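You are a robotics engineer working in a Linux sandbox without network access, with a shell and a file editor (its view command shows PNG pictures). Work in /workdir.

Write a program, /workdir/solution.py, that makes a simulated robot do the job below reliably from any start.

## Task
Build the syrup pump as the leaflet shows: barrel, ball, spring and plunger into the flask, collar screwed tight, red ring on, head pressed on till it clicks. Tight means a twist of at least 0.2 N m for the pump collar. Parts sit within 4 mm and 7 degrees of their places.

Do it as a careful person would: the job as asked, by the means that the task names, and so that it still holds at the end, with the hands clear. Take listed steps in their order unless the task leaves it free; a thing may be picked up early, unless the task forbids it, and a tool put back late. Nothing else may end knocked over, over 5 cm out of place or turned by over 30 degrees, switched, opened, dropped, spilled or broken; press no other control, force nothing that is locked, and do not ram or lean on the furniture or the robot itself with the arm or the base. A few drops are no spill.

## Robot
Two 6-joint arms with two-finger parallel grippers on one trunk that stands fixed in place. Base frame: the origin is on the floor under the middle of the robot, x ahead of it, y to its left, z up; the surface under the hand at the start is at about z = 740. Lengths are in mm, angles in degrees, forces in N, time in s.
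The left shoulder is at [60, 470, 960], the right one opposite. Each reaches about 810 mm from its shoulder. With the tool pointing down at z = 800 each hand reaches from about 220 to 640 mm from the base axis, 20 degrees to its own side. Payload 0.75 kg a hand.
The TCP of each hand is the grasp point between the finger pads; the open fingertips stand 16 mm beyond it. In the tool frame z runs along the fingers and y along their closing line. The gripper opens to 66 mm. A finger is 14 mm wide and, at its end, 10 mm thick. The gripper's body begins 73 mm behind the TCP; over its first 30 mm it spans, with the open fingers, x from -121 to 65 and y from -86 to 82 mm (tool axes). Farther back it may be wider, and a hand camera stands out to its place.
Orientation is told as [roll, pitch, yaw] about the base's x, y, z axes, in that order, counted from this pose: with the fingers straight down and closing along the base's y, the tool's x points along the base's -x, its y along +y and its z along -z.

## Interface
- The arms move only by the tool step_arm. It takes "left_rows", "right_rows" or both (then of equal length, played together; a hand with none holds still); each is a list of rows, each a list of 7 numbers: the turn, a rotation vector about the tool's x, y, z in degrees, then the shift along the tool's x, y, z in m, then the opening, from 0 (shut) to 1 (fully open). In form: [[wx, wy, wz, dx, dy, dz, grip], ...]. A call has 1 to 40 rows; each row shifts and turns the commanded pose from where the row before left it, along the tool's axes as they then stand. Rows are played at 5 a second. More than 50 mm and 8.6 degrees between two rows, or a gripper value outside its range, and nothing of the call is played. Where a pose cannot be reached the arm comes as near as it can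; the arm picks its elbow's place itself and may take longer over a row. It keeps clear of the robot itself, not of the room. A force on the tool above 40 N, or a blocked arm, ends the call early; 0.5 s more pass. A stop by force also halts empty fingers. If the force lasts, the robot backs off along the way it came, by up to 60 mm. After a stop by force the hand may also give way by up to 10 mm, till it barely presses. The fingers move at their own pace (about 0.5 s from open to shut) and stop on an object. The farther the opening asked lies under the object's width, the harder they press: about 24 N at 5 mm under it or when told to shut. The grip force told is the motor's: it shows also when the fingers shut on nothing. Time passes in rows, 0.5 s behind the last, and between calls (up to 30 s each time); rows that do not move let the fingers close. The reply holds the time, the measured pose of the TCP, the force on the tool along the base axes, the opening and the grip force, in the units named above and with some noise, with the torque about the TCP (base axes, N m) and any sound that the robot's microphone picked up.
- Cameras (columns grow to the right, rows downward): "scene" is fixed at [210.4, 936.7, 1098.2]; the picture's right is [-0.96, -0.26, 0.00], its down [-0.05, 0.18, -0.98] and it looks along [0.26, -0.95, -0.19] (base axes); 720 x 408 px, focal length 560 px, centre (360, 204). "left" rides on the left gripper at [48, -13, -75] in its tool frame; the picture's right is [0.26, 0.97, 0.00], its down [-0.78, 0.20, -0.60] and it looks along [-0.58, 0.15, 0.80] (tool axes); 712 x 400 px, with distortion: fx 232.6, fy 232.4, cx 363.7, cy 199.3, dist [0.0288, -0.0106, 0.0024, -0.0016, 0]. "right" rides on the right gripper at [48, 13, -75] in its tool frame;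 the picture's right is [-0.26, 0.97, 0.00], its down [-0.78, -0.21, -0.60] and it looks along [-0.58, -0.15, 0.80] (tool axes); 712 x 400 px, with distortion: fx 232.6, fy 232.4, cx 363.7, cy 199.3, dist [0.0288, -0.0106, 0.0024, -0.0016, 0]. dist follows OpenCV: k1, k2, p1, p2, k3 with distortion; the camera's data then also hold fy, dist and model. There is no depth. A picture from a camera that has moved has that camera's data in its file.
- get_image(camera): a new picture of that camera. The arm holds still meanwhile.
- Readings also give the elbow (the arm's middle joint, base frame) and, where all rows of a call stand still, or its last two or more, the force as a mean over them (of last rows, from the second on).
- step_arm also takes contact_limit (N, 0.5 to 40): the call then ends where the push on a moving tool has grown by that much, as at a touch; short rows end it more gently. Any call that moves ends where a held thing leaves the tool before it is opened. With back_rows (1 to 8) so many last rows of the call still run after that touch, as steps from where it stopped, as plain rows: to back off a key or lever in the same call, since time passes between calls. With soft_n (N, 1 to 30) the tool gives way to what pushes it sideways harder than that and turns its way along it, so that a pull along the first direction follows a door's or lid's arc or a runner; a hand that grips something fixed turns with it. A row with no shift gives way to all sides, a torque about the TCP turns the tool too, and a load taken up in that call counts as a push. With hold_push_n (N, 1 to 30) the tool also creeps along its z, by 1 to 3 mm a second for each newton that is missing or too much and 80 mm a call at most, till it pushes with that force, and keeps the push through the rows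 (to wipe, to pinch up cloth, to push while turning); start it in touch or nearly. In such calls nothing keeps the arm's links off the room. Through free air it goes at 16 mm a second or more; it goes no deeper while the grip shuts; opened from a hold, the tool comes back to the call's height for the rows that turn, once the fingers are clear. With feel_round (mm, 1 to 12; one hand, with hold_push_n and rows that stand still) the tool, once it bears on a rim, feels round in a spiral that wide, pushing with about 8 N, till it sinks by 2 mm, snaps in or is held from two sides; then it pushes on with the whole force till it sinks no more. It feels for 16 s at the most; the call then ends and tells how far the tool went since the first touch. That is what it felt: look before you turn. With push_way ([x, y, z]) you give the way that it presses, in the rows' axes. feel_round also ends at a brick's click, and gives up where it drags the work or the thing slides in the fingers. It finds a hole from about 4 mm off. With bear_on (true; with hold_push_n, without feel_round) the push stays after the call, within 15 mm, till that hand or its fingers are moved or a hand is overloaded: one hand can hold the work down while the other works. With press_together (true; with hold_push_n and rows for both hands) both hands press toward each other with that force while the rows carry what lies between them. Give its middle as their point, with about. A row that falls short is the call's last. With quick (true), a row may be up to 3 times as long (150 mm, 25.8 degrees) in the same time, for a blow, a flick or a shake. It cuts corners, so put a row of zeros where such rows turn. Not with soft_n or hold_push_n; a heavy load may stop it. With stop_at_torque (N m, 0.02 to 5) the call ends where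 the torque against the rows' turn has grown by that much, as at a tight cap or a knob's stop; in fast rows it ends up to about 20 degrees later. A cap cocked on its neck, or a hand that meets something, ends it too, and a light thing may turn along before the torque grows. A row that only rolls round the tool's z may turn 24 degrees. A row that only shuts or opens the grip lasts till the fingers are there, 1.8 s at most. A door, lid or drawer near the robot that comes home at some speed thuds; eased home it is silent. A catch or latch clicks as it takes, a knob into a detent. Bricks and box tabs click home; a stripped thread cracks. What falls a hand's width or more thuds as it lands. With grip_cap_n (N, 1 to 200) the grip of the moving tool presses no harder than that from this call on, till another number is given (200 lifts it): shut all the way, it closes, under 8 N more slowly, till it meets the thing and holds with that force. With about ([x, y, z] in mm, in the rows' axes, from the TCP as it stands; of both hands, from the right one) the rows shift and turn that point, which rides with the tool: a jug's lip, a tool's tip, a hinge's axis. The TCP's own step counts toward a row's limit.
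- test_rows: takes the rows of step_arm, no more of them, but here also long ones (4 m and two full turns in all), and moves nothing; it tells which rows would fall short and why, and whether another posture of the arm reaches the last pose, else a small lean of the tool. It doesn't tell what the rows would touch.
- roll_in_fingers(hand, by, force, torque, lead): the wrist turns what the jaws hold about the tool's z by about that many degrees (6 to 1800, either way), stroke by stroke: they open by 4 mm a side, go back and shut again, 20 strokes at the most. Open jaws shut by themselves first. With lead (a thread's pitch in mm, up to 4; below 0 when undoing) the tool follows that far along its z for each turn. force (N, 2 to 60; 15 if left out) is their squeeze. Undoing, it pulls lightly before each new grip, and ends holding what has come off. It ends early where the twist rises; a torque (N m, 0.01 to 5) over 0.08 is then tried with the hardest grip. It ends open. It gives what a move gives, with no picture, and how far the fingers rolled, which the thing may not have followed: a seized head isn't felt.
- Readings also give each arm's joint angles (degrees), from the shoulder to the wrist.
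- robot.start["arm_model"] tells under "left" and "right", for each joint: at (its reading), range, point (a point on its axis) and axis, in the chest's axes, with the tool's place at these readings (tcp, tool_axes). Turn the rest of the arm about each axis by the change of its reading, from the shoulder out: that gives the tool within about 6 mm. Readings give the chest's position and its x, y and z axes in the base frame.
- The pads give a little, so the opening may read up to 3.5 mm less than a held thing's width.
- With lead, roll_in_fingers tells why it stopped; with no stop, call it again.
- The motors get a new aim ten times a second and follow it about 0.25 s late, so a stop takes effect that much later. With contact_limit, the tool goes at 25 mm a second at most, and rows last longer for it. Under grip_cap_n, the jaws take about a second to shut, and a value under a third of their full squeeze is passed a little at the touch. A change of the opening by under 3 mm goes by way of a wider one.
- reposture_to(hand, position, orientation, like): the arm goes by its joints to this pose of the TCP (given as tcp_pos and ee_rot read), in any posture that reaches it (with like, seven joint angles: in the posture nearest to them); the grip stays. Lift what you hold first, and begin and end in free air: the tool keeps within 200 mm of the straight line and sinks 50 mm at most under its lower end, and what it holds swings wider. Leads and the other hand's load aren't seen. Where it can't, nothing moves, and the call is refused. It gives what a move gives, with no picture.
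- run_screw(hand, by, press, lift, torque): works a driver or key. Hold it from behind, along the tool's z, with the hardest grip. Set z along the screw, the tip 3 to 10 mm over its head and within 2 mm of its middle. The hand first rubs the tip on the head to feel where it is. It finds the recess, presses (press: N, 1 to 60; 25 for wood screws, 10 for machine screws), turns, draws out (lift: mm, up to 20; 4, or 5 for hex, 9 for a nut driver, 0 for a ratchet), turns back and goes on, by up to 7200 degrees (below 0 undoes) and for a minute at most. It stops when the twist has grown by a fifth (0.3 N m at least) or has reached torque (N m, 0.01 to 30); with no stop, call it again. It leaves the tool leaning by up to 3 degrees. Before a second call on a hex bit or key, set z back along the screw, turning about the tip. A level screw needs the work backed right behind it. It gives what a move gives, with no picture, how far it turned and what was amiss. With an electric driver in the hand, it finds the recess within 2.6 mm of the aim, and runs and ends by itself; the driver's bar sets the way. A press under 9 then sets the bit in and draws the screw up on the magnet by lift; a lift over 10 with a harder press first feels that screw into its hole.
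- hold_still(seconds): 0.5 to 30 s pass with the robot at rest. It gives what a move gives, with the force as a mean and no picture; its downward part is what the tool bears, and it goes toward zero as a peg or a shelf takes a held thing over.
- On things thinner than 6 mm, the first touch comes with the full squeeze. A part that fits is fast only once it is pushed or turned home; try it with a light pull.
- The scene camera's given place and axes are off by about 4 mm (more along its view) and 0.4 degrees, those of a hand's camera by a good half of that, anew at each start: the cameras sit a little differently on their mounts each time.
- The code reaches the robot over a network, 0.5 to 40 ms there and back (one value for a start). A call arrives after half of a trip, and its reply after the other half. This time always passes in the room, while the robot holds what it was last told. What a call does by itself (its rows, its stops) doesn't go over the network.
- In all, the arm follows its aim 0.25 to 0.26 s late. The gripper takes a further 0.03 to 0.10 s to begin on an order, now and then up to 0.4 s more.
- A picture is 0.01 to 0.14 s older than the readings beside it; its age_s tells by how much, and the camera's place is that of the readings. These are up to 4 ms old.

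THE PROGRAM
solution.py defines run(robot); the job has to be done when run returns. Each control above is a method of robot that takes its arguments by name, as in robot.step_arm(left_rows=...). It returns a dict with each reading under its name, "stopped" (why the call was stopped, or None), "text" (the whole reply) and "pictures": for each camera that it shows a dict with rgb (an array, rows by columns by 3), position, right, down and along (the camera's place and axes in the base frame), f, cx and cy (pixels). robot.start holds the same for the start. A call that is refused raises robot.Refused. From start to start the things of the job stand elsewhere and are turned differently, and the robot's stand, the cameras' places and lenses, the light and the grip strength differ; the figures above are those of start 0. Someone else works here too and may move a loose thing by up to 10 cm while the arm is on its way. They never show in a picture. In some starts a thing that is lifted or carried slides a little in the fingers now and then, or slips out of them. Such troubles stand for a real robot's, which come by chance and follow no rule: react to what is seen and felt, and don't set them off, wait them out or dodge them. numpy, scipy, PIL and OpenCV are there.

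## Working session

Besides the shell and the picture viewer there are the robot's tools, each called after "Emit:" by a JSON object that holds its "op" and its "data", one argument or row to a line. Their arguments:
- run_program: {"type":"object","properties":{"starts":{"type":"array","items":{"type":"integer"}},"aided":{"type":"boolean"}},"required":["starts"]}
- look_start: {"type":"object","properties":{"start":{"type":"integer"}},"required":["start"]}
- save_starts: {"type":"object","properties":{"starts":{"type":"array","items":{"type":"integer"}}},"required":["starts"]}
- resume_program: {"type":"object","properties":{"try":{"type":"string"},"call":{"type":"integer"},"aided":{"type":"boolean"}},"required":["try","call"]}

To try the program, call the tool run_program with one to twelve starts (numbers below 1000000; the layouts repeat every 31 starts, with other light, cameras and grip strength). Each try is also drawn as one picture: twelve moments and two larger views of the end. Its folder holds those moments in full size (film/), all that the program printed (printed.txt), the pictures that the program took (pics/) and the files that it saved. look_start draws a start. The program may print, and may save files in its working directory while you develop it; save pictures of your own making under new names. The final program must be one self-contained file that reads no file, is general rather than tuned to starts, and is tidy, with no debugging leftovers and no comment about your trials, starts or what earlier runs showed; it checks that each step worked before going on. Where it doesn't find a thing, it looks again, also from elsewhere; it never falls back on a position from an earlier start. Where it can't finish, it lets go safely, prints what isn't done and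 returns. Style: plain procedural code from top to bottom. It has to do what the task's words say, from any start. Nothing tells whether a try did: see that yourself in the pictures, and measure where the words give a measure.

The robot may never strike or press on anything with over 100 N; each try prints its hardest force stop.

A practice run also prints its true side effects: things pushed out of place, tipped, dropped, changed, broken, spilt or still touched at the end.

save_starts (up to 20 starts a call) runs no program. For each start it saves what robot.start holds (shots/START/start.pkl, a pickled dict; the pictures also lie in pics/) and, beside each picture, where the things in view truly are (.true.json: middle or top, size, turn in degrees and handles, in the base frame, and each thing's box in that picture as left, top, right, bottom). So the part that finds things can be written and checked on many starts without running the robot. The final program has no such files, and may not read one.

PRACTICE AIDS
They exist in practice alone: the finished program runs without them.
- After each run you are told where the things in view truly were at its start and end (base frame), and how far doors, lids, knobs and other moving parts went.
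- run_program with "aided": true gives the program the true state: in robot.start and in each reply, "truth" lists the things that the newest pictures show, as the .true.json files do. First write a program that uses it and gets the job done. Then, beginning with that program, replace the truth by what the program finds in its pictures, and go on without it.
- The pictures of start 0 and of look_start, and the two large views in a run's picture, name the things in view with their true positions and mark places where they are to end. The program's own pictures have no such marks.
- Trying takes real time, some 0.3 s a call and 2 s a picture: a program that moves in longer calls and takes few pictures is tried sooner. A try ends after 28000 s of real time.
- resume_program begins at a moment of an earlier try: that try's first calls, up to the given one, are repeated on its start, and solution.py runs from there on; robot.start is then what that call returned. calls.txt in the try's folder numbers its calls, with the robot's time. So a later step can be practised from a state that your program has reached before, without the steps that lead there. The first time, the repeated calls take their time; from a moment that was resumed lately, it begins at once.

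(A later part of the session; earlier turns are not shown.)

```bash
cd /workdir; cat src/70_handle.py; cat tmp/t.py
```

```text
# ---------------------------------------------------------------- taking and setting down

def squared_up(in_hand, height):
    """The part's pose in the hand once the fingers have centred it between them."""
    axis = in_hand[1][:, 2]
    pose = nudged(in_hand, np.r_[0, 0, 0, np.degrees(np.cross(axis, unit(axis * [1, 0, 1])))], height)
    return moved(pose, -carry(pose, (0, 0, height)) * [0, 1, 0])


def shove(name, detour):
    """Shoves a part that can't be gripped where it lies, or the flask that is in the way."""
    shoved, shift, hand, tool = choose_shove(name, detour)
    park(OTHER[hand])
    reach_in(hand, tool, 0)
    shift_thing(shoved, shift)
    move_straight(hand, moved(tool, shift + 7 * unit(shift)), 2)
    move_straight(hand, moved(tool, shift), 2)
    back_off(hand)


def take(name, detour):
    """Has a close look at the part and picks it up, with whichever hand does it better."""
    things = STATE["things"]
    grip = choose_grip(name, things[name], detour)
    if grip is None:
        sight_part(name, views_round(middle_of(name, things[name]), 70, 160))
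        grip = choose_grip(name, things[name], detour)
    for _ in range(3):
        if grip is None and is_over_pump(middle_of(name, things[name])):
            STATE["unchecked"] = [name]
            raise Trouble(f"the {name} can't be taken off the pump")
        if grip is None:
            return shove(name, detour)
        hand, looked_from = grip["hand"], grip["tool"]
        park(OTHER[hand])
        set_grip(hand, FULL_OPEN)
        views = two_looks(hand, moved(looked_from, 45 * UP), solids_of(name, things[name]), standing_solids(but=(name,)))
        if misses_pump(views[-1]):
            seek_pump()
        pose = sight_part(name, views)
        grip = choose_grip(name, things[name], detour, grip)
        if grip and grip["hand"] == hand and np.linalg.norm(grip["tool"][0] - looked_from[0]) < 30 \
                and np.trace(grip["tool"][1].T @ looked_from[1]) > 2.6:
            break
    else:
        raise Trouble(f"the looks at the {name} do not agree")
    arm, (height, width) = STATE[hand], grip["pinch"]
    reach_in(hand, moved(grip["tool"], np.maximum(pose[0] - things[name][0], [-np.inf, -np.inf, -2])), grip["opening"])
    in_hand = squared_up(relative(tool_pose(hand), pose), height)
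    set_grip(hand, 0)
    if not grips(hand, width):
        set_grip(hand, grip["opening"])
        back_off(hand)
        if not is_over_pump(middle_of(name, pose)):
            lose_sight_of(name, middle_of(name, pose))
        raise Trouble(f"the fingers missed the {name}")
    del things[name]
    STATE["ruled_out"].clear()
    arm.update(holds=name, in_hand=in_hand, pinch=grip["pinch"])
    move_straight(hand, moved(tool_pose(hand), 22 * UP), 4)
    back_off(hand)
    sight_load(hand, [look(hand)])


def let_go(hand, pose):
    """Opens the fingers on a part that is to stay at this pose, and backs off."""
    arm = STATE[hand]
    STATE["things"][arm["holds"]], arm["holds"] = pose, None
    set_grip(hand, arm["pinch"][1] + 12)
    back_off(hand)


def put_down(hand):
    """Sets the held part down where the left hand can take it well."""
    arm = STATE[hand]
    park(OTHER[hand])
    name, (pose, in_hand) = arm["holds"], choose_place(hand)
    hold_as(hand, in_hand)
    travel(hand, joints_for(hand, *tool_for(moved(pose, 25 * UP), in_hand)))
    sight_load(hand, [look(hand)])
    if np.trace(arm["in_hand"][1].T @ in_hand[1]) < 2.95:
        raise Trouble(f"the {name} has turned in the fingers")
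    tool = tool_for(pose, arm["in_hand"])
    move_straight(hand, moved(tool, 7 * UP), 4)
    settle(hand, moved(tool, 7 * UP), level=1.5, height=2, tries=3)
    for depth in (2, 5, 8, 11):
        move_straight(hand, moved(tool, -depth * UP), 1.2)
        if tool_pose(hand)[0][2] > tool[0][2] - depth + 2.5:
            break
    play(hand, [bearing_down(hand, arm["q"], 0)])
    if not grips(hand, arm["pinch"][1]) or tool_pose(hand)[0][2] > tool[0][2] + 7:
        raise Trouble(f"the {name} did not come down on the table")
    let_go(hand, pose)


def hold_as(hand, in_hand):
    """Takes another of the poses that come to the same for the held part."""
    arm = STATE[hand]
    pinched = carry(arm["in_hand"], (0, 0, arm["pinch"][0]))
    arm["in_hand"], arm["pinch"] = in_hand, ((pinched - in_hand[0]) @ in_hand[1][:, 2], arm["pinch"][1])


def regain():
    """After a mishap: notes what has left the fingers, and takes both hands into free air."""
    for hand in HANDS:
        arm = STATE[hand]
        name = arm["holds"]
        if name and not grips(hand, arm["pinch"][1]):
            print(f"the {name} has slipped out of the fingers")
            place, arm["holds"] = middle_of(name, chain(tool_pose(hand), arm["in_hand"])), None
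            lose_sight_of(name, place)
            if is_over_pump(place):
                STATE["things"][name], STATE["unchecked"], STATE["slipped"] = on_pump(SEAT[name]), [name], True
        if not arm["holds"] and arm["grip"] == 0:
            set_grip(hand, arm["width"] + 14)
        try:
            back_off(hand)
        except Trouble as trouble:
            print(trouble)
from devlib import *
run='048_start239'; D=pickle.load(open(f'/workdir/runs/{run}/log.pkl','rb'))
n=[s[0] for s in D['snaps'] if s[1]=='down'][-5]; print(restore(run,n,'down'))
arm=STATE['right']; print(arm['in_hand'],arm['pinch'],lean_of(arm['in_hand']),arm['q'],tool_pose('right'))
print([(round(c,1),d) for c,w,d in ways_down('head',arm['in_hand'])])
print({k:v[0] for k,v in STATE['things'].items()},STATE['board'],STATE['leaflet'][0])
name,width,spots='head',arm['pinch'][1],free_spots()[:180]
for cost,way,down in ways_down(name,arm['in_hand']):
    res={}
    for angle in range(0,360,20):
        rest=resting(name,down,angle)
        for more,spot in spots:
            pose=moved(rest,spot); q=reachable('right',tool_for(pose,way),2)
            if q is None: r='unreach'
            else:
                points,tool=carry(pose,SURFACE[name][::20]),tool_for(pose,way); edge=past_board_edge(points)
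                if not (edge.max()<-5 or edge.min()>12): r='edge'
                elif overhang(points).max()>=-8: r='over'
                elif gap_to(standing_solids(),points)<=20: r='gap'
                else: r='gripgap %.0f'%grip_gap('right',name,moved(pose,5*UP),moved(tool,5*UP),width,width+12)
            res[r]=res.get(r,0)+1
    print(down,res)
```

```bash
cd /workdir; cat src/10_core.py src/15_shapes.py
```

```text
"""Builds the syrup pump: barrel, ball, spring, plunger, collar, ring and head go onto the flask.

Lengths are in mm, angles in degrees. A pose is a pair (place, axes) in the base frame.
"""
import cv2
import numpy as np
from scipy import ndimage
from scipy.spatial.transform import Rotation

HANDS = ("left", "right")
SIDE = {"left": 1, "right": -1}
OTHER = {"left": "right", "right": "left"}
UP = np.array([0.0, 0.0, 1.0])
TABLE_Z, BOARD_Z = 740.0, 748.0
FULL_OPEN = 66.0

STATE = {}


class Trouble(Exception):
    """A step did not work out; it can be tried again."""


class Hopeless(Exception):
    """The job can't be finished."""


# ---------------------------------------------------------------- geometry

def unit(v):
    v = np.asarray(v, float)
    return v / (np.linalg.norm(v, axis=-1, keepdims=True) + 1e-12)


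def turn(vector):
    return Rotation.from_rotvec(vector, degrees=True).as_matrix()


def turn_of(axes):
    return Rotation.from_matrix(axes).as_rotvec(degrees=True)


def about_y(angle):
    c, s = np.cos(np.radians(angle)), np.sin(np.radians(angle))
    return np.array([[c, 0, s], [0, 1, 0], [-s, 0, c]])


def about_z(angle):
    c, s = np.cos(np.radians(angle)), np.sin(np.radians(angle))
    return np.array([[c, -s, 0], [s, c, 0], [0, 0, 1]])


def heading(angle):
    return about_z(angle)[:, 0]


def bearing(v):
    return np.degrees(np.arctan2(v[1], v[0]))


def wrap(angle):
    return (angle + 180) % 360 - 180


def angle_between(a, b):
    return np.degrees(np.arccos(np.clip(unit(a) @ unit(b), -1, 1)))


def frame_on(axis):
    """Axes whose z is the given direction."""
    z = unit(axis)
    x = unit(np.cross([0, 1, 0] if abs(z[1]) < 0.9 else [1, 0, 0], z))
    return np.column_stack([x, np.cross(z, x), z])


def circle(count):
    angles = np.linspace(0, 2 * np.pi, count, endpoint=False)
    return np.column_stack([np.cos(angles), np.sin(angles), 0 * angles])


def chain(outer, inner):
    return outer[0] + outer[1] @ inner[0], outer[1] @ inner[1]


def relative(outer, pose):
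    return (pose[0] - outer[0]) @ outer[1], outer[1].T @ pose[1]


def carry(pose, points):
    return pose[0] + np.asarray(points, float) @ pose[1].T


def moved(pose, shift):
    return pose[0] + shift, pose[1]


def spun(pose, point, angle):
    """The pose turned about the upright line through the point."""
    return point + about_z(angle) @ (pose[0] - point), about_z(angle) @ pose[1]


def best_of(entries, count=1):
    """The entries with the highest first values."""
    return sorted(entries, key=lambda entry: -entry[0])[:count]


def cheapest_first(entries):
    return sorted(entries, key=lambda entry: entry[0])


def solve(misfit, x, spread, scale, rounds=4, noise=0.5):
    """Robust least squares. The unknowns are expected at zero, give or take their spread.

    Returns the unknowns, the misfits left and the unknowns' covariance.
    """
    x, spread = np.array(x, float), np.array(spread, float)
    for _ in range(rounds):
        errors = misfit(x)
        slopes = np.array([(misfit(x + 1e-3 * step) - errors) * 1e3 for step in np.eye(len(x))])
        step = np.zeros(len(x))
        for _ in range(4):
            weighted = slopes / (1 + ((errors + step @ slopes) / scale) ** 2) / noise ** 2
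            normal = weighted @ slopes.T + np.diag(spread ** -2)
            step = -np.linalg.solve(normal, weighted @ errors + x / spread ** 2)
        x = x + step
    return x, misfit(x), np.linalg.inv(normal)


# ---------------------------------------------------------------- the arms' kinematics

UPPER_ARM = np.array([59.55, 0.0, 300.0])
FOREARM, WRIST_TO_TCP = 300.0, 199.8
TOOL_DOWN = np.diag([-1.0, 1.0, -1.0])
JOINT_LOW = np.array([-60, -60, 20, -160, 14, -168])
JOINT_HIGH = np.array([130, 69.5, 160, 160, 120, 168])
JOINT_GIVE = np.array([0.6, 0.25, 0.25, 1, 1, 2])  # degrees for each N m


def shoulder(hand):
    return np.array([60.0, 470.0 * SIDE[hand], 960.0])


def links(hand, q):
    """The elbow, the wrist, the tool's axes and the six joint axes."""
    s = SIDE[hand]
    waist = about_z(-s * q[0])
    fore = waist @ about_y(q[1] + q[2])
    rolled = fore @ about_z(-s * q[3])
    tool = rolled @ about_y(q[4]) @ about_z(-s * q[5])
    elbow = shoulder(hand) + waist @ about_y(q[1]) @ UPPER_ARM
    axes = np.array([-s * UP, waist[:, 1], waist[:, 1], -s * fore[:, 2], rolled[:, 1], -s * tool[:, 2]])
    return elbow, elbow + FOREARM * fore[:, 2], tool, axes


def forward(hand, q):
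    _, wrist, tool, _ = links(hand, q)
    return wrist + WRIST_TO_TCP * tool[:, 2], tool


def inverse(hand, place, axes):
    """The joint angles for a pose; out of reach, those of the stretched arm."""
    s = SIDE[hand]
    wrist = place - WRIST_TO_TCP * axes[:, 2] - shoulder(hand)
    upper = np.linalg.norm(UPPER_ARM)
    crook = np.arctan2(UPPER_ARM[0], UPPER_ARM[2])
    bend = np.arccos(np.clip((wrist @ wrist - upper ** 2 - FOREARM ** 2) / (2 * upper * FOREARM), -1, 1))
    lean = np.arctan2(np.hypot(*wrist[:2]), wrist[2])
    lean -= np.arctan2(FOREARM * np.sin(bend), upper + FOREARM * np.cos(bend))
    q = np.degrees([-s * np.arctan2(wrist[1], wrist[0]), lean - crook, bend + crook])
    m = (about_z(-s * q[0]) @ about_y(q[1] + q[2])).T @ axes
    return np.r_[q, np.degrees([-s * np.arctan2(m[1, 2], m[0, 2]), np.arccos(np.clip(m[2, 2], -1, 1)),
                                -s * np.arctan2(m[2, 1], -m[2, 0])])]


def weight_torque(hand, q):
    """The torque of the arm's own weight on each joint, N m."""
    elbow, wrist, tool, axes = links(hand, q)
    base = shoulder(hand)
    points = np.array([base, base, elbow, wrist, wrist, wrist])
    centres = np.array([(base + elbow) / 2, 0.45 * elbow + 0.55 * wrist, wrist + tool @ [-10, 0, 90]])
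    carried = np.array([[0.8, 0.7, 0.9]] * 2 + [[0, 0.7, 0.9]] + [[0, 0, 0.9]] * 3)
    moment = carried @ centres - carried.sum(1)[:, None] * points
    return 0.00981 * (moment[:, 0] * axes[:, 1] - moment[:, 1] * axes[:, 0])


def joint_error(hand, q):
    """What the joints truly stand beyond their readings."""
    arm = STATE[hand]
    return arm["offsets"] + arm["flex"] * (weight_torque(hand, q) - [0, 7, 3.8, 0, 0, 0])


def true_pose(hand, q):
    return forward(hand, q + joint_error(hand, q))


def joints_for(hand, place, axes):
    """The readings at which the tool truly has this pose."""
    q = inverse(hand, place, axes)
    return q - joint_error(hand, q)


def joint_margin(q):
    return min((q - JOINT_LOW).min(), (JOINT_HIGH - q).min())


def sag_and_drag(hand, q):
    """How far each joint hangs beyond its command, and how far friction makes it trail."""
    load = weight_torque(hand, q)
    sag = load * [0, 0.158, 0.145, 0.4, 0.2, 0] - [0, 0, 0, 0, 0.04, 0]
    return sag, np.array([0.29, 0.1 + 0.087 * abs(load[1]), 0.47, 0.2, 0.15, 0.3])


# ---------------------------------------------------------------- moving

def take_reply(reply):
    STATE["reply"] = reply
    for hand in HANDS:
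        axes = Rotation.from_euler("xyz", reply[hand + "_ee_rot"], degrees=True).as_matrix() @ TOOL_DOWN
        STATE[hand]["q"] = inverse(hand, np.array(reply[hand + "_tcp_pos"], float), axes)
        STATE[hand]["width"] = reply[hand + "_grip_width"]
    return reply


def begin(robot):
    STATE.clear()
    STATE.update({"robot": robot, "things": {}, "built": [], "unchecked": [], "ruled_out": [], "last place": {},
                  "board": np.zeros(3), "leaflet": None})
    for hand in HANDS:
        STATE[hand] = {"offsets": np.zeros(6), "flex": np.zeros(6), "mount": np.zeros(6), "grip": FULL_OPEN,
                       "holds": None, "rows": 0, "first picture": robot.start["pictures"][hand]}
    take_reply(robot.start)
    for hand in HANDS:
        STATE[hand]["command"] = STATE[hand]["q"].copy()


def tool_pose(hand):
    return true_pose(hand, STATE[hand]["q"])


def play(hand, commands):
    """Sends joint commands, one a row. Returns why the arm was stopped, if it was."""
    arm = STATE[hand]
    rows = []
    place, axes = forward(hand, arm["command"])
    for q in commands:
        goal, goal_axes = forward(hand, q)
        spin = turn_of(axes.T @ goal_axes)
        count = int(max(np.linalg.norm(goal - place) / 48, np.linalg.norm(spin) / 8.4)) + 1
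        for k in range(count):
            shift = (axes @ turn(spin * k / count)).T @ (goal - place) / count / 1000
            rows.append([float(v) for v in (*(spin / count), *shift, arm["grip"] / FULL_OPEN)])
        place, axes = goal, goal_axes
    arm["command"], arm["rows"] = np.array(commands[-1]), arm["rows"] + len(rows)
    for k in range(0, len(rows), 40):
        reply = take_reply(STATE["robot"].step_arm(**{hand + "_rows": rows[k:k + 40]}))
        if reply["stopped"] or "out of reach" in reply["text"]:
            lose_command(hand)
            return reply["stopped"] or "out of reach"
    return None


def lose_command(hand):
    """After a move that the robot steered itself, the command is only known roughly."""
    arm = STATE[hand]
    arm["command"] = arm["q"] - sag_and_drag(hand, arm["q"])[0]
    arm["rows"] = np.inf


def renew_command(hand):
    """In free air, gives the arm an absolute command at the place where it stands: the sum of many rows drifts."""
    arm = STATE[hand]
    command = arm["q"] - sag_and_drag(hand, arm["q"])[0]
    place, axes = forward(hand, command)
    angles = Rotation.from_matrix(axes @ TOOL_DOWN).as_euler("xyz", degrees=True)
    try:
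        take_reply(STATE["robot"].reposture_to(hand=hand, position=place.tolist(), orientation=angles.tolist(),
                                               like=np.insert(command, 2, 0).tolist()))
    except STATE["robot"].Refused:
        return
    arm["command"], arm["rows"] = command, 0


def follow(hand, path):
    """Leads the joints along a list of readings, making up for sag and friction."""
    commands, last, way = [], STATE[hand]["q"].copy(), np.zeros(6)
    for q in path:
        shifted = abs(q - last) > 0.08
        way[shifted] = np.sign(q - last)[shifted]
        last[shifted] = q[shifted]
        sag, drag = sag_and_drag(hand, q)
        commands.append(q - sag + way * drag)
    return play(hand, commands)


def joint_path(hand, start, goal, step=35.0):
    """Readings along a move by the joints, gentle at its ends."""
    rough = [forward(hand, start + (goal - start) * t) for t in np.linspace(0, 1, 7)]
    length = sum(max(np.linalg.norm(b[0] - a[0]) / step, np.linalg.norm(turn_of(a[1].T @ b[1])) / 7)
                 for a, b in zip(rough, rough[1:]))
    shares = np.cumsum([0.5] + [1.0] * int(length) + [0.5, 0.2])
    return [start + (goal - start) * t for t in shares / shares[-1]]


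def straight_path(hand, start, goal, step=10.0):
    """Readings along a straight move between two true poses."""
    spin = turn_of(start[1].T @ goal[1])
    count = int(max(np.linalg.norm(goal[0] - start[0]) / step, np.linalg.norm(spin) / 5)) + 1
    return [joints_for(hand, start[0] + (goal[0] - start[0]) * t, start[1] @ turn(spin * t))
            for t in np.arange(1, count + 1) / count]


def move_straight(hand, pose, step):
    stopped = follow(hand, straight_path(hand, tool_pose(hand), pose, step))
    if stopped:
        raise Trouble(f"the {hand} arm was stopped: {stopped}")


def joint_levers(hand, q, point):
    """How a point that rides with the tool moves for a degree at each joint."""
    here = carry(true_pose(hand, q), point)
    return np.column_stack([(carry(true_pose(hand, q + 0.01 * e), point) - here) * 100 for e in np.eye(6)])


def settle(hand, pose, point=(0, 0, 10), level=0.8, height=1.5, tries=8):
    """Works a point of the tool to where this pose has it, against friction. Returns what is left to go."""
    arm = STATE[hand]
    goal, aim = joints_for(hand, *pose), carry(pose, point)
    extra, highs = np.zeros(6), []
    for _ in range(tries):
        miss = aim - carry(tool_pose(hand), point)
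        highs.append(-miss[2])
        if np.hypot(*miss[:2]) < level and abs(miss[2]) < height or np.linalg.norm(miss) > 12:
            break
        rests_on_something = len(highs) > 3 and highs[-1] > height and abs(highs[-4] - highs[-1]) < 0.4
        if rests_on_something:
            play(hand, [bearing_down(hand, arm["q"], 0)])
            break
        step = np.where(abs(goal - arm["q"]) > [0.35, 0.6, 0.7, 1.2, 1.2, 1.0], goal - arm["q"], 0)
        levers = joint_levers(hand, arm["q"], point)
        weights = np.array([1, 1, 1 if abs(miss[2]) > height else 0.1])
        freedom = np.array([0.15, 0.5 if abs(miss[2]) > height else 0.02, 0.15, 1, 1, 0.01])
        scaled = weights[:, None] * levers * freedom
        step += freedom * np.linalg.solve(scaled.T @ scaled + 0.1 * np.eye(6), scaled.T @ (weights * (miss - levers @ step)))
        way = np.sign(step) * (abs(step) * np.linalg.norm(levers, axis=0) > 0.25) + np.sign(step) * (abs(step) > 0.9)
        way = np.sign(way)
        extra = np.where(way * extra > 0, extra, 0)
        sag, drag = sag_and_drag(hand, arm["q"])
        wanted = arm["q"] + step
        if play(hand, [np.where(way != 0, wanted - sag + [0.8, 0.8, 0.8, 0.5, 0.5, 0.8] * way * drag + extra, arm["command"])]):
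            break
        extra = np.clip(extra + 0.7 * (wanted - arm["q"]) * (way != 0), -0.6, 0.6)
    return aim - carry(tool_pose(hand), point)


def bearing_down(hand, q, force):
    """The command that makes the tool press down with about this force while it stands at these readings."""
    sag, drag = sag_and_drag(hand, q)
    torque = -force * np.degrees(joint_levers(hand, q, (0, 0, 10))[2]) / 1000
    return q - sag + JOINT_GIVE * torque + drag * np.sign(torque) * [0, 1, 1, 0, 0, 0] * min(force / 4, 1)


def set_grip(hand, width):
    arm = STATE[hand]
    arm["grip"] = float(np.clip(width, 0, FULL_OPEN))
    play(hand, [arm["command"]] * 2)
    if arm["grip"] > 0 and abs(arm["width"] - arm["grip"]) > 2:
        play(hand, [arm["command"]] * 2)


def grips(hand, width):
    """Whether the fingers are shut on something of this width."""
    return width - 4.5 < STATE[hand]["width"] < width + 3


# ---------------------------------------------------------------- the parts' shapes

def turned(*corners):
    """A solid turned about z, from the corners (radius, height) of its section, counter-clockwise."""
    return np.array(corners, float), (np.zeros(3), np.eye(3))


def rod(start, end, radius):
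    along = np.subtract(end, start)
    length = np.linalg.norm(along)
    return turned((0, 0), (radius, 0), (radius, length), (0, length))[0], (np.array(start, float), frame_on(along))


SHAPES = {
    "flask": [turned((0, 0), (47.5, 0), (47.5, 98), (45.1, 108), (37.5, 119), (16.7, 132), (16.7, 150), (12.5, 150),
                     (12.5, 100), (0, 100))],
    "barrel": [turned((0, 0), (4, 0), (4, 60), (11.75, 68), (11.75, 135), (16, 135), (16, 138), (10.4, 138),
                      (9, 136.5), (9, 72), (0, 72))],
    "ball": [turned(*[(6 * np.sin(a), 6 - 6 * np.cos(a)) for a in np.linspace(0, np.pi, 13)])],
    "spring": [turned((6.3, 0), (7.6, 0), (7.6, 30), (6.3, 30))],
    "plunger": [turned((0, 0), (8.5, 0), (8.5, 10.5), (5, 10.5), (5, 73), (4, 74), (0, 74))],
    "collar": [turned((18, 0), (21.5, 0), (21.5, 20), (5.65, 20), (5.65, 17), (18, 17))],
    "ring": [turned((5.7, 0), (11, 0), (11, 13), (5.7, 13))],
    "head": [turned((5.3, 0), (11, 0), (11, 17), (16, 17), (16, 27), (14, 29), (0, 29), (0, 12), (5.3, 12)),
             rod((14, 0, 21.5), (47, 0, 20.8), 3.75), rod((46, 0, 21.3), (52.5, 0, 10.3), 3.7)],
}
HEIGHT = {name: solids[0][0][:, 1].max() for name, solids in SHAPES.items()}


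def solids_of(name, pose):
    return [(profile, chain(pose, local)) for profile, local in SHAPES[name]]


def middle_of(name, pose):
    return carry(pose, (0, 0, HEIGHT[name] / 2))


def inside_profile(profile, r, z):
    a, b = profile, np.roll(profile, -1, 0)
    a, b = a[a[:, 1] != b[:, 1]], b[a[:, 1] != b[:, 1]]
    share = (z[..., None] - a[:, 1]) / (b[:, 1] - a[:, 1])
    return ((share >= 0) & (share < 1) & (r[..., None] < a[:, 0] + share * (b[:, 0] - a[:, 0]))).sum(-1) % 2 == 1


def distance_to(solid, points):
    """How far each point is from the solid; below zero inside it."""
    profile, (place, axes) = solid
    local = (points - place) @ axes
    spots = np.column_stack([np.hypot(local[:, 0], local[:, 1]), local[:, 2]])
    steps = np.roll(profile, -1, 0) - profile
    offsets = spots[:, None] - profile
    shares = np.clip((offsets * steps).sum(2) / (steps * steps).sum(1), 0, 1)
    distance = np.linalg.norm(offsets - shares[..., None] * steps, axis=2).min(1)
    return np.where(inside_profile(profile, *spots.T), -distance, distance)


def surface_points(solids, spacing):
    points = []
    for profile, pose in solids:
        for a, b in zip(profile, np.roll(profile, -1, 0)):
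            for r, z in np.linspace(a, b, int(np.linalg.norm(b - a) / spacing) + 1, endpoint=False):
                points.append(carry(pose, r * circle(4 * int(np.ceil(1.6 * r / spacing)) or 1) + z * UP))
    return np.vstack(points)


SURFACE = {name: surface_points(solids, 1.5) for name, solids in SHAPES.items()}
```

```bash
cd /workdir; cat src/80_build.py src/55_travel.py
```

```text
# ---------------------------------------------------------------- building the pump

ORDER = ("barrel", "ball", "spring", "plunger", "collar", "ring", "head")
PITCH = 4.0

# The narrow passes on a part's way down: the height on the part that leads, and the height on the pump that it meets.
PASSES = {"barrel": ((0, 150), (64, 150)), "ball": (), "spring": ((0, 153),), "plunger": ((0, 153),),
          "collar": ((17, None), (0, 153)), "ring": ((0, None),), "head": ((0, None),)}

# Offsets for one try after another, along and across the camera's line of sight, as shares of a part's play.
PROBES = np.array([[0, 0, 0], [0.4, 0, 0], [1, 0, 0], [-1, 0, 0], [0, 1, 0], [0, -1, 0]])


def centre_line(height):
    """The point at this height on the line that the next part has to follow."""
    point = on_pump(height)[0]
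    if "plunger" not in STATE["built"]:
        return point
    foot, axes = STATE["things"]["plunger"]
    return foot + axes[:, 2] * (point[2] - foot[2]) / axes[2, 2]


def put_on(name, plan):
    """Lowers the part in the left hand into or onto the pump, and lets go of it there."""
    arm = STATE["left"]
    _, in_hand, angle, _ = plan
    hold_as("left", in_hand)
    park("right")
    look_at_pump(tool_for(on_pump(ENTRY[name] + 18, angle), in_hand))
    end = let_go_height(name, arm["in_hand"], arm["pinch"][1])
    if end is None or abs(lean_of(arm["in_hand"]) - lean_of(in_hand)) > 6 \
            or reachable("left", tool_for(on_pump(ENTRY[name] + 12, angle), arm["in_hand"])) is None:
        raise Trouble(f"the {name} has shifted in the fingers")
    deep_enough = end + 3.5 if name == "spring" else max(end + 5, LET_GO[name][1] + 3)
    line_of_sight = tool_for(on_pump(0, angle), in_hand)[1] @ (PAD - LEFT_CAMERA_PLACE)
    aside = about_z(bearing(line_of_sight)) @ PROBES[STATE["probes"]] * (3 if name == "spring" else 1.8)

    def lower(height, lead, step, offset=0.0):
        """Brings the part's lower end to this height, with the point lead above it on the centre line."""
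        tool = tool_for((centre_line(height + lead) + offset - lead * UP, about_z(angle)), arm["in_hand"])
        move_straight("left", tool, step)
        return tool

    def is_above(height):
        return chain(tool_pose("left"), arm["in_hand"])[0][2] > on_pump(height)[0][2]

    def gets_past(height, lead):
        """Lines the part up over a narrow pass and takes it through, at a second push if need be."""
        settle("left", lower(height + 3.5, lead, 3, aside), carry(arm["in_hand"], (0, 0, lead)), 0.6)
        for more in (0, 3):
            lower(max(height - 8, end) - more, lead, 1.5, aside)
            if not is_above(max(height - 4.4, deep_enough)):
                return True
        return False

    travel("left", joints_for("left", *tool_for((centre_line(ENTRY[name] + 14), about_z(angle)), arm["in_hand"])))
    stem_top = STATE["things"]["plunger"][0][2] + HEIGHT["plunger"] - on_pump(0)[0][2] if "plunger" in STATE["built"] else 0
    passed = all(gets_past((height or stem_top) - lead, lead) for lead, height in PASSES[name])
    if passed:
        if name == "ball":
            settle("left", lower(end + 2, 6, 3), middle_of(name, arm["in_hand"]), 0.8)
        lower(end, 0, 2.5)
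        view = look("left")
        sight_load("left", [view])
        passed = STATE["probes"] > 1 or not misses_pump(view)
    if not passed or is_above(deep_enough) or not grips("left", arm["pinch"][1]):
        STATE["probes"] += 1
        if grips("left", arm["pinch"][1]):
            rise = ENTRY[name] + 14 - (chain(tool_pose("left"), arm["in_hand"])[0] - on_pump(0)[0])[2]
            move_straight("left", moved(tool_pose("left"), rise * UP), 3)
        raise Trouble(f"the {name} did not go on")
    STATE["unchecked"], STATE["slipped"] = [name], False
    held = chain(tool_pose("left"), arm["in_hand"])
    let_go("left", on_pump(end, bearing(held[1][:, 0])) if name in UNFASTENED else on_pump(SEAT[name]))


def is_seated(name, pose):
    """Whether a part at this pose stands upright and at its height, and meets the pump in the middle."""
    entry = min(ENTRY[name] - SEAT[name], HEIGHT[name])
    off = carry(pose, (0, 0, entry)) - on_pump(SEAT[name] + entry)[0]
    return -4 < off[2] < UNFASTENED.get(name, 0) + 4.5 and np.hypot(*off[:2]) < 4 and angle_between(pose[1][:, 2], UP) < 10


def stands_over_pump(name):
    """Poses of the left hand from which to check a part on the pump: where it is, if that is near, and straight above."""
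    here, over = moved(tool_pose("left"), 5 * UP), on_pump(SEAT[name] + HEIGHT[name] + 50)[0]
    tools = [(over, about_z(angle) @ about_y(180 - lean)) for lean in (0, 20, -20) for angle in range(0, 360, 30)]
    above = min(tools, key=lambda tool: posture_cost(joints_for("left", *tool)))
    return [here, above] if np.linalg.norm(here[0] - over) < 110 else [above]


def is_on(name):
    """Looks whether the part that was let go over the pump has got where it should. If not, notes where it is."""
    park("right")
    set_grip("left", FULL_OPEN)
    seen, pose = name in ("ball", "spring") and is_in_bore(name), on_pump(SEAT[name])
    for tool in [] if seen or name == "ball" else stands_over_pump(name):
        seen, pose = sight_on_pump(name, look_at_pump(tool))
        if seen and is_seated(name, pose):
            break
    STATE["unchecked"], seat = [], on_pump(SEAT[name])[0]
    if not seen:
        lose_sight_of(name, seat)
        return False
    if not is_seated(name, pose):
        STATE["things"][name] = pose
        return False
    STATE["things"][name] = on_pump(SEAT[name] + (pose[0] - seat)[2] * (name in UNFASTENED), bearing(pose[1][:, 0]))
    return True


def add_part(name):
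    """Gets the part onto the pump, starting over from wherever a mishap leaves it."""
    detour = 6.0
    for _ in range(24):
        try:
            hand = next((hand for hand in HANDS if STATE[hand]["holds"]), None)
            plan = hand == "left" and STATE["probes"] < len(PROBES) \
                and way_onto_pump(name, STATE[hand]["in_hand"], STATE[hand]["pinch"][1], 2)
            if plan:
                put_on(name, plan)
            elif hand:
                put_down(hand)
                detour += 6
            elif STATE["unchecked"]:
                if is_on(name):
                    STATE["built"].append(name)
                    if name in ("ball", "spring"):
                        del STATE["things"][name]
                    return
                print(f"the {name} is not in its place")
            elif name in STATE["things"]:
                STATE["probes"] = 0
                take(name, detour)
            else:
                search(name)
        except Trouble as trouble:
            print(trouble)
            regain()
    raise Hopeless(f"the {name} could not be put on")


def plan_stroke(name, wanted):
    """The best stroke that turns a part on the pump toward the angle wanted: the tool's first pose and the angle."""
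    pose, way = STATE["things"][name], 1 if wanted > 0 else -1
    pinched, steps = pose[0] + {"collar": 14, "head": 22}[name] * UP, int(np.ceil(abs(wanted) / 10))
    strokes = []
    for lean in (0, 7, -7, 14, -14, 24, -24):
        frames = [about_z(way * angle) @ about_y(180 - lean) for angle in range(0, 360, 10)]
        tools = [(pinched - 9 * axes[:, 2], axes) for axes in frames]
        postures = [reachable("left", tool, 3) for tool in tools] * 2
        for first in range(36):
            if postures[first] is None or name == "head" and abs(frames[first][:, 1] @ pose[1][:, 0]) > 0.6:
                continue
            last = first
            while last - first < steps and postures[last + 1] is not None and abs(postures[last + 1] - postures[last]).max() < 30:
                last += 1
            cost = 10 * (1 - (last - first) / max(steps, 1)) + abs(lean) / 5 + posture_cost(postures[first]) / 3
            strokes.append((cost, tools[first], postures[first:last + 1]))
    for _, tool, path in cheapest_first(strokes)[:30]:
        if is_clear("left", path[::3], FULL_OPEN, standing_solids(but=(name,)), None, 2, 2) \
                and way_out("left", tool, FULL_OPEN, standing_solids())[0] > 2:
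            return tool, way * min(abs(wanted), 10 * (len(path) - 1))
    raise Trouble(f"the {name} is out of reach for turning")


def sight_for_turning(name, wanted):
    """Looks at the part on the pump from where the hand will grip it. Returns how high it is above its seat."""
    tool = plan_stroke(name, wanted)[0]
    park("right")
    set_grip("left", FULL_OPEN)
    STATE["built"].remove(name)
    STATE["unchecked"] = [name]
    try:
        seen, pose = sight_on_pump(name, look_at_pump(moved(tool, way_out("left", tool, FULL_OPEN, standing_solids())[1])))
    finally:
        STATE["built"].append(name)
        STATE["unchecked"] = []
    if not seen:
        raise Trouble(f"the {name} is not to be seen on the pump")
    STATE["things"][name] = middle_of(name, pose) - HEIGHT[name] / 2 * UP, about_z(bearing(pose[1][:, 0]))
    return STATE["things"][name][0][2] - on_pump(SEAT[name])[0][2]


def grip_for_turning(name, tool):
    reach_in("left", tool, FULL_OPEN)
    set_grip("left", 0)
    if not grips("left", PINCHES[name][0][1]):
        set_grip("left", FULL_OPEN)
        raise Trouble(f"the fingers missed the {name}")


def release():
    play("left", [bearing_down("left", STATE["left"]["q"], 0)])
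    set_grip("left", FULL_OPEN)
    back_off("left")


def turn_on_pump(name, wanted):
    """Grips a part on the pump and turns it toward the angle wanted. Returns whether it got there in this stroke."""
    tool, angle = plan_stroke(name, wanted)
    grip_for_turning(name, tool)
    tool, pose = tool_pose("left"), STATE["things"][name]
    path = [spun(tool, pose[0], a) for a in np.linspace(0, angle, int(abs(angle) / 6) + 2)[1:]]
    if follow("left", [joints_for("left", *tool) for tool in path]):
        raise Trouble(f"the hand was stopped while it turned the {name}")
    STATE["things"][name] = spun(pose, pose[0], angle)
    return angle == wanted


def screw_stroke(press, idle):
    """Turns the collar on by one stroke. Returns the twist that it took beyond the idle torque at the hardest."""
    tool, span = plan_stroke("collar", -330)
    grip_for_turning("collar", tool)
    tool = np.r_[tool[0][:2], tool_pose("left")[0][2]], tool[1]
    angle, twists = 0, [0.0] * 4
    while angle >= span and twists[-1] < 0.36 and min(twists[-3:]) < 0.28 and min(twists[-6:]) < 0.14:
        pose = moved(spun(tool, STATE["things"]["collar"][0], angle), PITCH * angle / 360 * UP)
        if play("left", [bearing_down("left", joints_for("left", *pose), press)] * (1 if angle else 2)):
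            raise Trouble("the hand was stopped while it turned the collar")
        torque = STATE["reply"]["left_torque"][2]
        if angle and len(idle) < 25:
            idle.append(torque)
        twists.append(torque - np.median(idle) if len(idle) > 5 else 0)
        angle -= 3 if twists[-1] > 0.09 else 10
    release()
    return max(twists)


def tighten():
    """Screws the collar down till it is on its seat and has taken a firm twist."""
    idle, twist, press = [], 0.0, 6.0
    for _ in range(24):
        try:
            high = sight_for_turning("collar", -330)
            if twist > 0.26 and high < 2.5:
                return
            if twist > 0.26:
                print("the collar binds above its seat")
                turn_on_pump("collar", 120)
                release()
                twist = 0.0
            else:
                press = min(press + 3 * (twist > 0.12), 15)
                twist = screw_stroke(press, idle)
        except Trouble as trouble:
            print(trouble)
            regain()
    raise Hopeless("the collar could not be screwed tight")


def press_home():
    """Presses the gripped head down, harder and harder, till it clicks."""
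    tool = tool_pose("left")
    for force in range(4, 23, 3):
        here = np.r_[tool[0][:2], tool_pose("left")[0][2]], tool[1]
        if play("left", [bearing_down("left", joints_for("left", *here), force)] * 2):
            raise Trouble("the hand was stopped while it pressed the head")
        if STATE["reply"].get("heard"):
            play("left", [bearing_down("left", STATE["left"]["q"], force)] * 2)
            return True
    return False


def finish_head():
    """Turns the spout over the label and presses the head on till it clicks."""
    presses, clicked, STATE["label"] = 0, False, None
    for _ in range(12):
        try:
            if STATE["label"] is None:
                STATE["label"] = find_label()
            high = sight_for_turning("head", wrap(STATE["label"] - bearing(STATE["things"]["head"][1][:, 0])))
            off = wrap(STATE["label"] - bearing(STATE["things"]["head"][1][:, 0]))
            if abs(off) < 3.5 and high < 2 and (clicked or presses > 1):
                return
            if turn_on_pump("head", off) and not (clicked and high < 2):
                clicked, presses = press_home() or clicked, presses + 1
            release()
        except Trouble as trouble:
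            print(trouble)
            regain()
    raise Hopeless("the head could not be pressed home with its spout over the label")


def stand_down():
    """Sets down what is still held and takes both hands clear."""
    for hand in HANDS:
        for _ in range(3):
            try:
                if STATE[hand]["holds"]:
                    put_down(hand)
                travel(hand, REST)
                break
            except Trouble as trouble:
                print(trouble)
                regain()


def run(robot):
    begin(robot)
    done = []
    try:
        first_look()
        for name in ORDER:
            add_part(name)
            if name == "collar":
                tighten()
            if name == "head":
                finish_head()
            done.append(name)
            print(f"the {name} is in place")
    except (Trouble, Hopeless, robot.Refused) as trouble:
        print(f"Not done: {', '.join(name for name in ORDER if name not in done)}, because {trouble}")
        regain()
    stand_down()


# ---------------------------------------------------------------- getting about

PARK = np.array([18.0, -12.0, 112.0, 0.0, 81.0, 18.0])
REST = np.array([0.0, -18.0, 106.0, 0.0, 92.0, 0.0])


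def reachable(hand, pose, margin=0.0):
    """The readings for this pose, or None where the arm can't take it."""
    q = joints_for(hand, *pose)
    return q if joint_margin(q) > margin else None


def posture_cost(q):
    """Low for readings that are far from the joints' limits."""
    return max(14 - joint_margin(q), 0) / 6 + abs(q[3]) / 150 + abs(q[5]) / 150


def load_of(hand):
    """Points, in the tool's axes, on what the hand holds."""
    arm = STATE[hand]
    return surface_points(solids_of(arm["holds"], arm["in_hand"]), 12) if arm["holds"] else None


def is_clear(hand, path, width, solids, load=None, things=6.0, table=4.0):
    for q in path:
        if joint_margin(q) < -3:
            return False
        to_things, to_table = arm_gaps(hand, q, width, solids, load)
        if to_things < things or to_table < table:
            return False
    return True


def plan_way(hand, start, goal, width, solids, load):
    """The stops of a move by the joints that keeps clear of everything, or None."""
    def leg(a, b, wide):
        path = joint_path(hand, a, b, 14)
        places = np.array([forward(hand, q)[0] for q in path])
        margins = np.min([0.3 * np.linalg.norm(places - place, axis=1) + gap for place, gap in ends], 0)
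        return all(is_clear(hand, [q], width, solids, load, margin, margin)
                   for q, margin in zip(path, np.minimum(margins, wide)))

    def lifted(q, wide):
        place, axes = forward(hand, q)
        stops = [q + k * np.array([0, -1, bend, 0, 0, 0]) for bend in (0, 0.7, -0.7) for k in (3, 7, 13, 22, 34)]
        stops += [inverse(hand, place + length * way, axes) for length in (35, 80) for way in (UP, -axes[:, 2])]
        return [q] + [stop for stop in stops if leg(q, stop, wide)]

    ends = [(forward(hand, q)[0], min(*arm_gaps(hand, q, width, solids, load), 12) - 4) for q in (start, goal)]
    for wide in (22, 9) if ends[1][1] > -3 else ():
        if leg(start, goal, wide):
            return [goal]
        outs, backs = lifted(start, wide), lifted(goal, wide)
        for i, j in sorted(np.ndindex(len(outs), len(backs)),
                           key=lambda pair: abs(outs[pair[0]] - start).sum() + abs(backs[pair[1]] - goal).sum()):
            if leg(outs[i], backs[j], wide):
                return [outs[i]] * (i > 0) + [backs[j]] + [goal] * (j > 0)
    return None


def travel(hand, goal):
    """Takes the arm through free air to these readings."""
    arm = STATE[hand]
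    if arm["rows"] > 70:
        renew_command(hand)
    stops = plan_way(hand, arm["q"], goal, arm["width"], standing_solids(), load_of(hand))
    if stops is None:
        raise Trouble(f"the {hand} arm finds no clear way")
    legs = zip([arm["q"]] + stops, stops)
    stopped = follow(hand, [q for a, b in legs for q in joint_path(hand, a, b, 25 if arm["holds"] else 35)])
    if not stopped and abs(arm["q"] - goal).max() > 4.5:
        lose_command(hand)
        stopped = "it fell short"
    if stopped:
        raise Trouble(f"the {hand} arm was stopped on its way: {stopped}")


def park(hand):
    if abs(STATE[hand]["q"] - PARK).max() > 3:
        travel(hand, PARK)


def way_out(hand, tool, width, solids, load=None):
    """The straight shift that best takes the hand from this pose into free air, after the room it has on the way."""
    level = unit(np.cross(UP, tool[1][:, 1]))
    ways = [UP, -tool[1][:, 2]] + [unit(rise * UP + side * level) for rise in (2, 0.8, 0.2) for side in (-1, 1)]
    found = []
    for rank, way in enumerate(ways):
        room = 4.0
        for length in range(7, 100, 7):
            q = reachable(hand, moved(tool, length * way), -1)
            if q is None:
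                break
            gap = min(arm_gaps(hand, q, width, solids, load))
            room = min(room, gap)
            if length > 30 and gap > 12:
                found.append((room - 0.05 * rank, length * way))
                break
        if found and found[-1][0] > 3.5:
            break
    return best_of(found)[0] if found else (-1.0, 15 * UP)


def back_off(hand):
    """Takes the hand straight out from among the things."""
    arm, tool = STATE[hand], tool_pose(hand)
    solids, load = standing_solids(), load_of(hand)
    if min(arm_gaps(hand, arm["q"], arm["width"], solids, load)) < 12:
        move_straight(hand, moved(tool, way_out(hand, tool, arm["width"], solids, load)[1]), 5)


def reach_in(hand, tool, width):
    """Brings the open fingers straight in to this pose."""
    arm = STATE[hand]
    shift = way_out(hand, tool, width, standing_solids())[1]
    if arm["grip"] > width:
        set_grip(hand, width)
    travel(hand, joints_for(hand, *moved(tool, shift)))
    if arm["grip"] < width:
        set_grip(hand, width)
    move_straight(hand, moved(tool, 9 * unit(shift)), 5)
    if settle(hand, moved(tool, 9 * unit(shift)), level=1.5, height=4, tries=4)[2] > -6:
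        move_straight(hand, tool, 2)
        miss = settle(hand, tool, level=1.5, height=1.8)
        tips = floor_distance(carry(tool_pose(hand), hand_points(hand, width)[0])).min()
        if np.hypot(*miss[:2]) < 3.5 and abs(miss[2]) < (6.5 if tips < 5 else 4.5):
            return
    raise Trouble(f"something is in the way of the {hand} hand")


def two_looks(hand, tool, solids, blockers):
    """Two views of the solids from near this pose of the tool, as full and as far apart as can be."""
    arm, blank = STATE[hand], blank_view(hand)
    middle = np.mean([carry(pose, (0, 0, profile[:, 1].max())) for profile, pose in solids], 0)
    stands = []
    for shift in np.vstack([radius * circle(12) + lift * UP for radius, lift in ((38, 0), (34, 24), (16, 10), (45, 60))]):
        q = reachable(hand, moved(tool, shift), 1)
        if q is not None and is_clear(hand, [q], arm["width"], standing_solids(), load_of(hand), 8, 8):
            view = dict(blank, pose=camera_pose(hand, q))
            stands.append((len(edges_seen(view, solids, blockers)[0]), q, view["pose"][0] - middle))
    if not stands:
        raise Trouble(f"the {hand} hand has no room to look")
    most = best_of(stands)[0][0] + 1
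    pairs = [((min(a[0], b[0]) + 0.3 * (a[0] + b[0])) / most + angle_between(a[2], b[2]) / 35, a[1], b[1])
             for a in stands for b in stands]
    views = []
    for q in sorted(best_of(pairs)[0][1:], key=lambda q: -forward(hand, q)[0][2]):
        travel(hand, q)
        views.append(look(hand))
    return views


def look_from(hand, eye, target):
    """A view of the target with the camera at eye, or None if the arm can't get there."""
    arm, blank = STATE[hand], blank_view(hand)
    camera, options = blank["pose"][0], []
    for angle in range(0, 360, 15):
        for tilt in (-35, -20, 0, 20, 40):
            axes = about_z(angle) @ about_y(180 - tilt)
            way = unit(target - eye) @ axes
            aside = angle_between(way, (0, 0, 55) - camera)
            q = reachable(hand, (eye - axes @ camera, axes), 2) if aside < 22 else None
            cone = carry((camera + 200 * way, frame_on(way)), 22 * circle(6))
            if q is not None and sample(blank["free"], project(blank, cone)).min() > 0.99:
                options.append((aside / 10 + posture_cost(q) + abs(q - arm["q"]).max() / 100, q))
    for _, q in cheapest_first(options):
        if is_clear(hand, [q], arm["width"], standing_solids(), load_of(hand), 12, 12) \
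                and plan_way(hand, arm["q"], q, arm["width"], standing_solids(), load_of(hand)):
            travel(hand, q)
            return look(hand)
    return None
```

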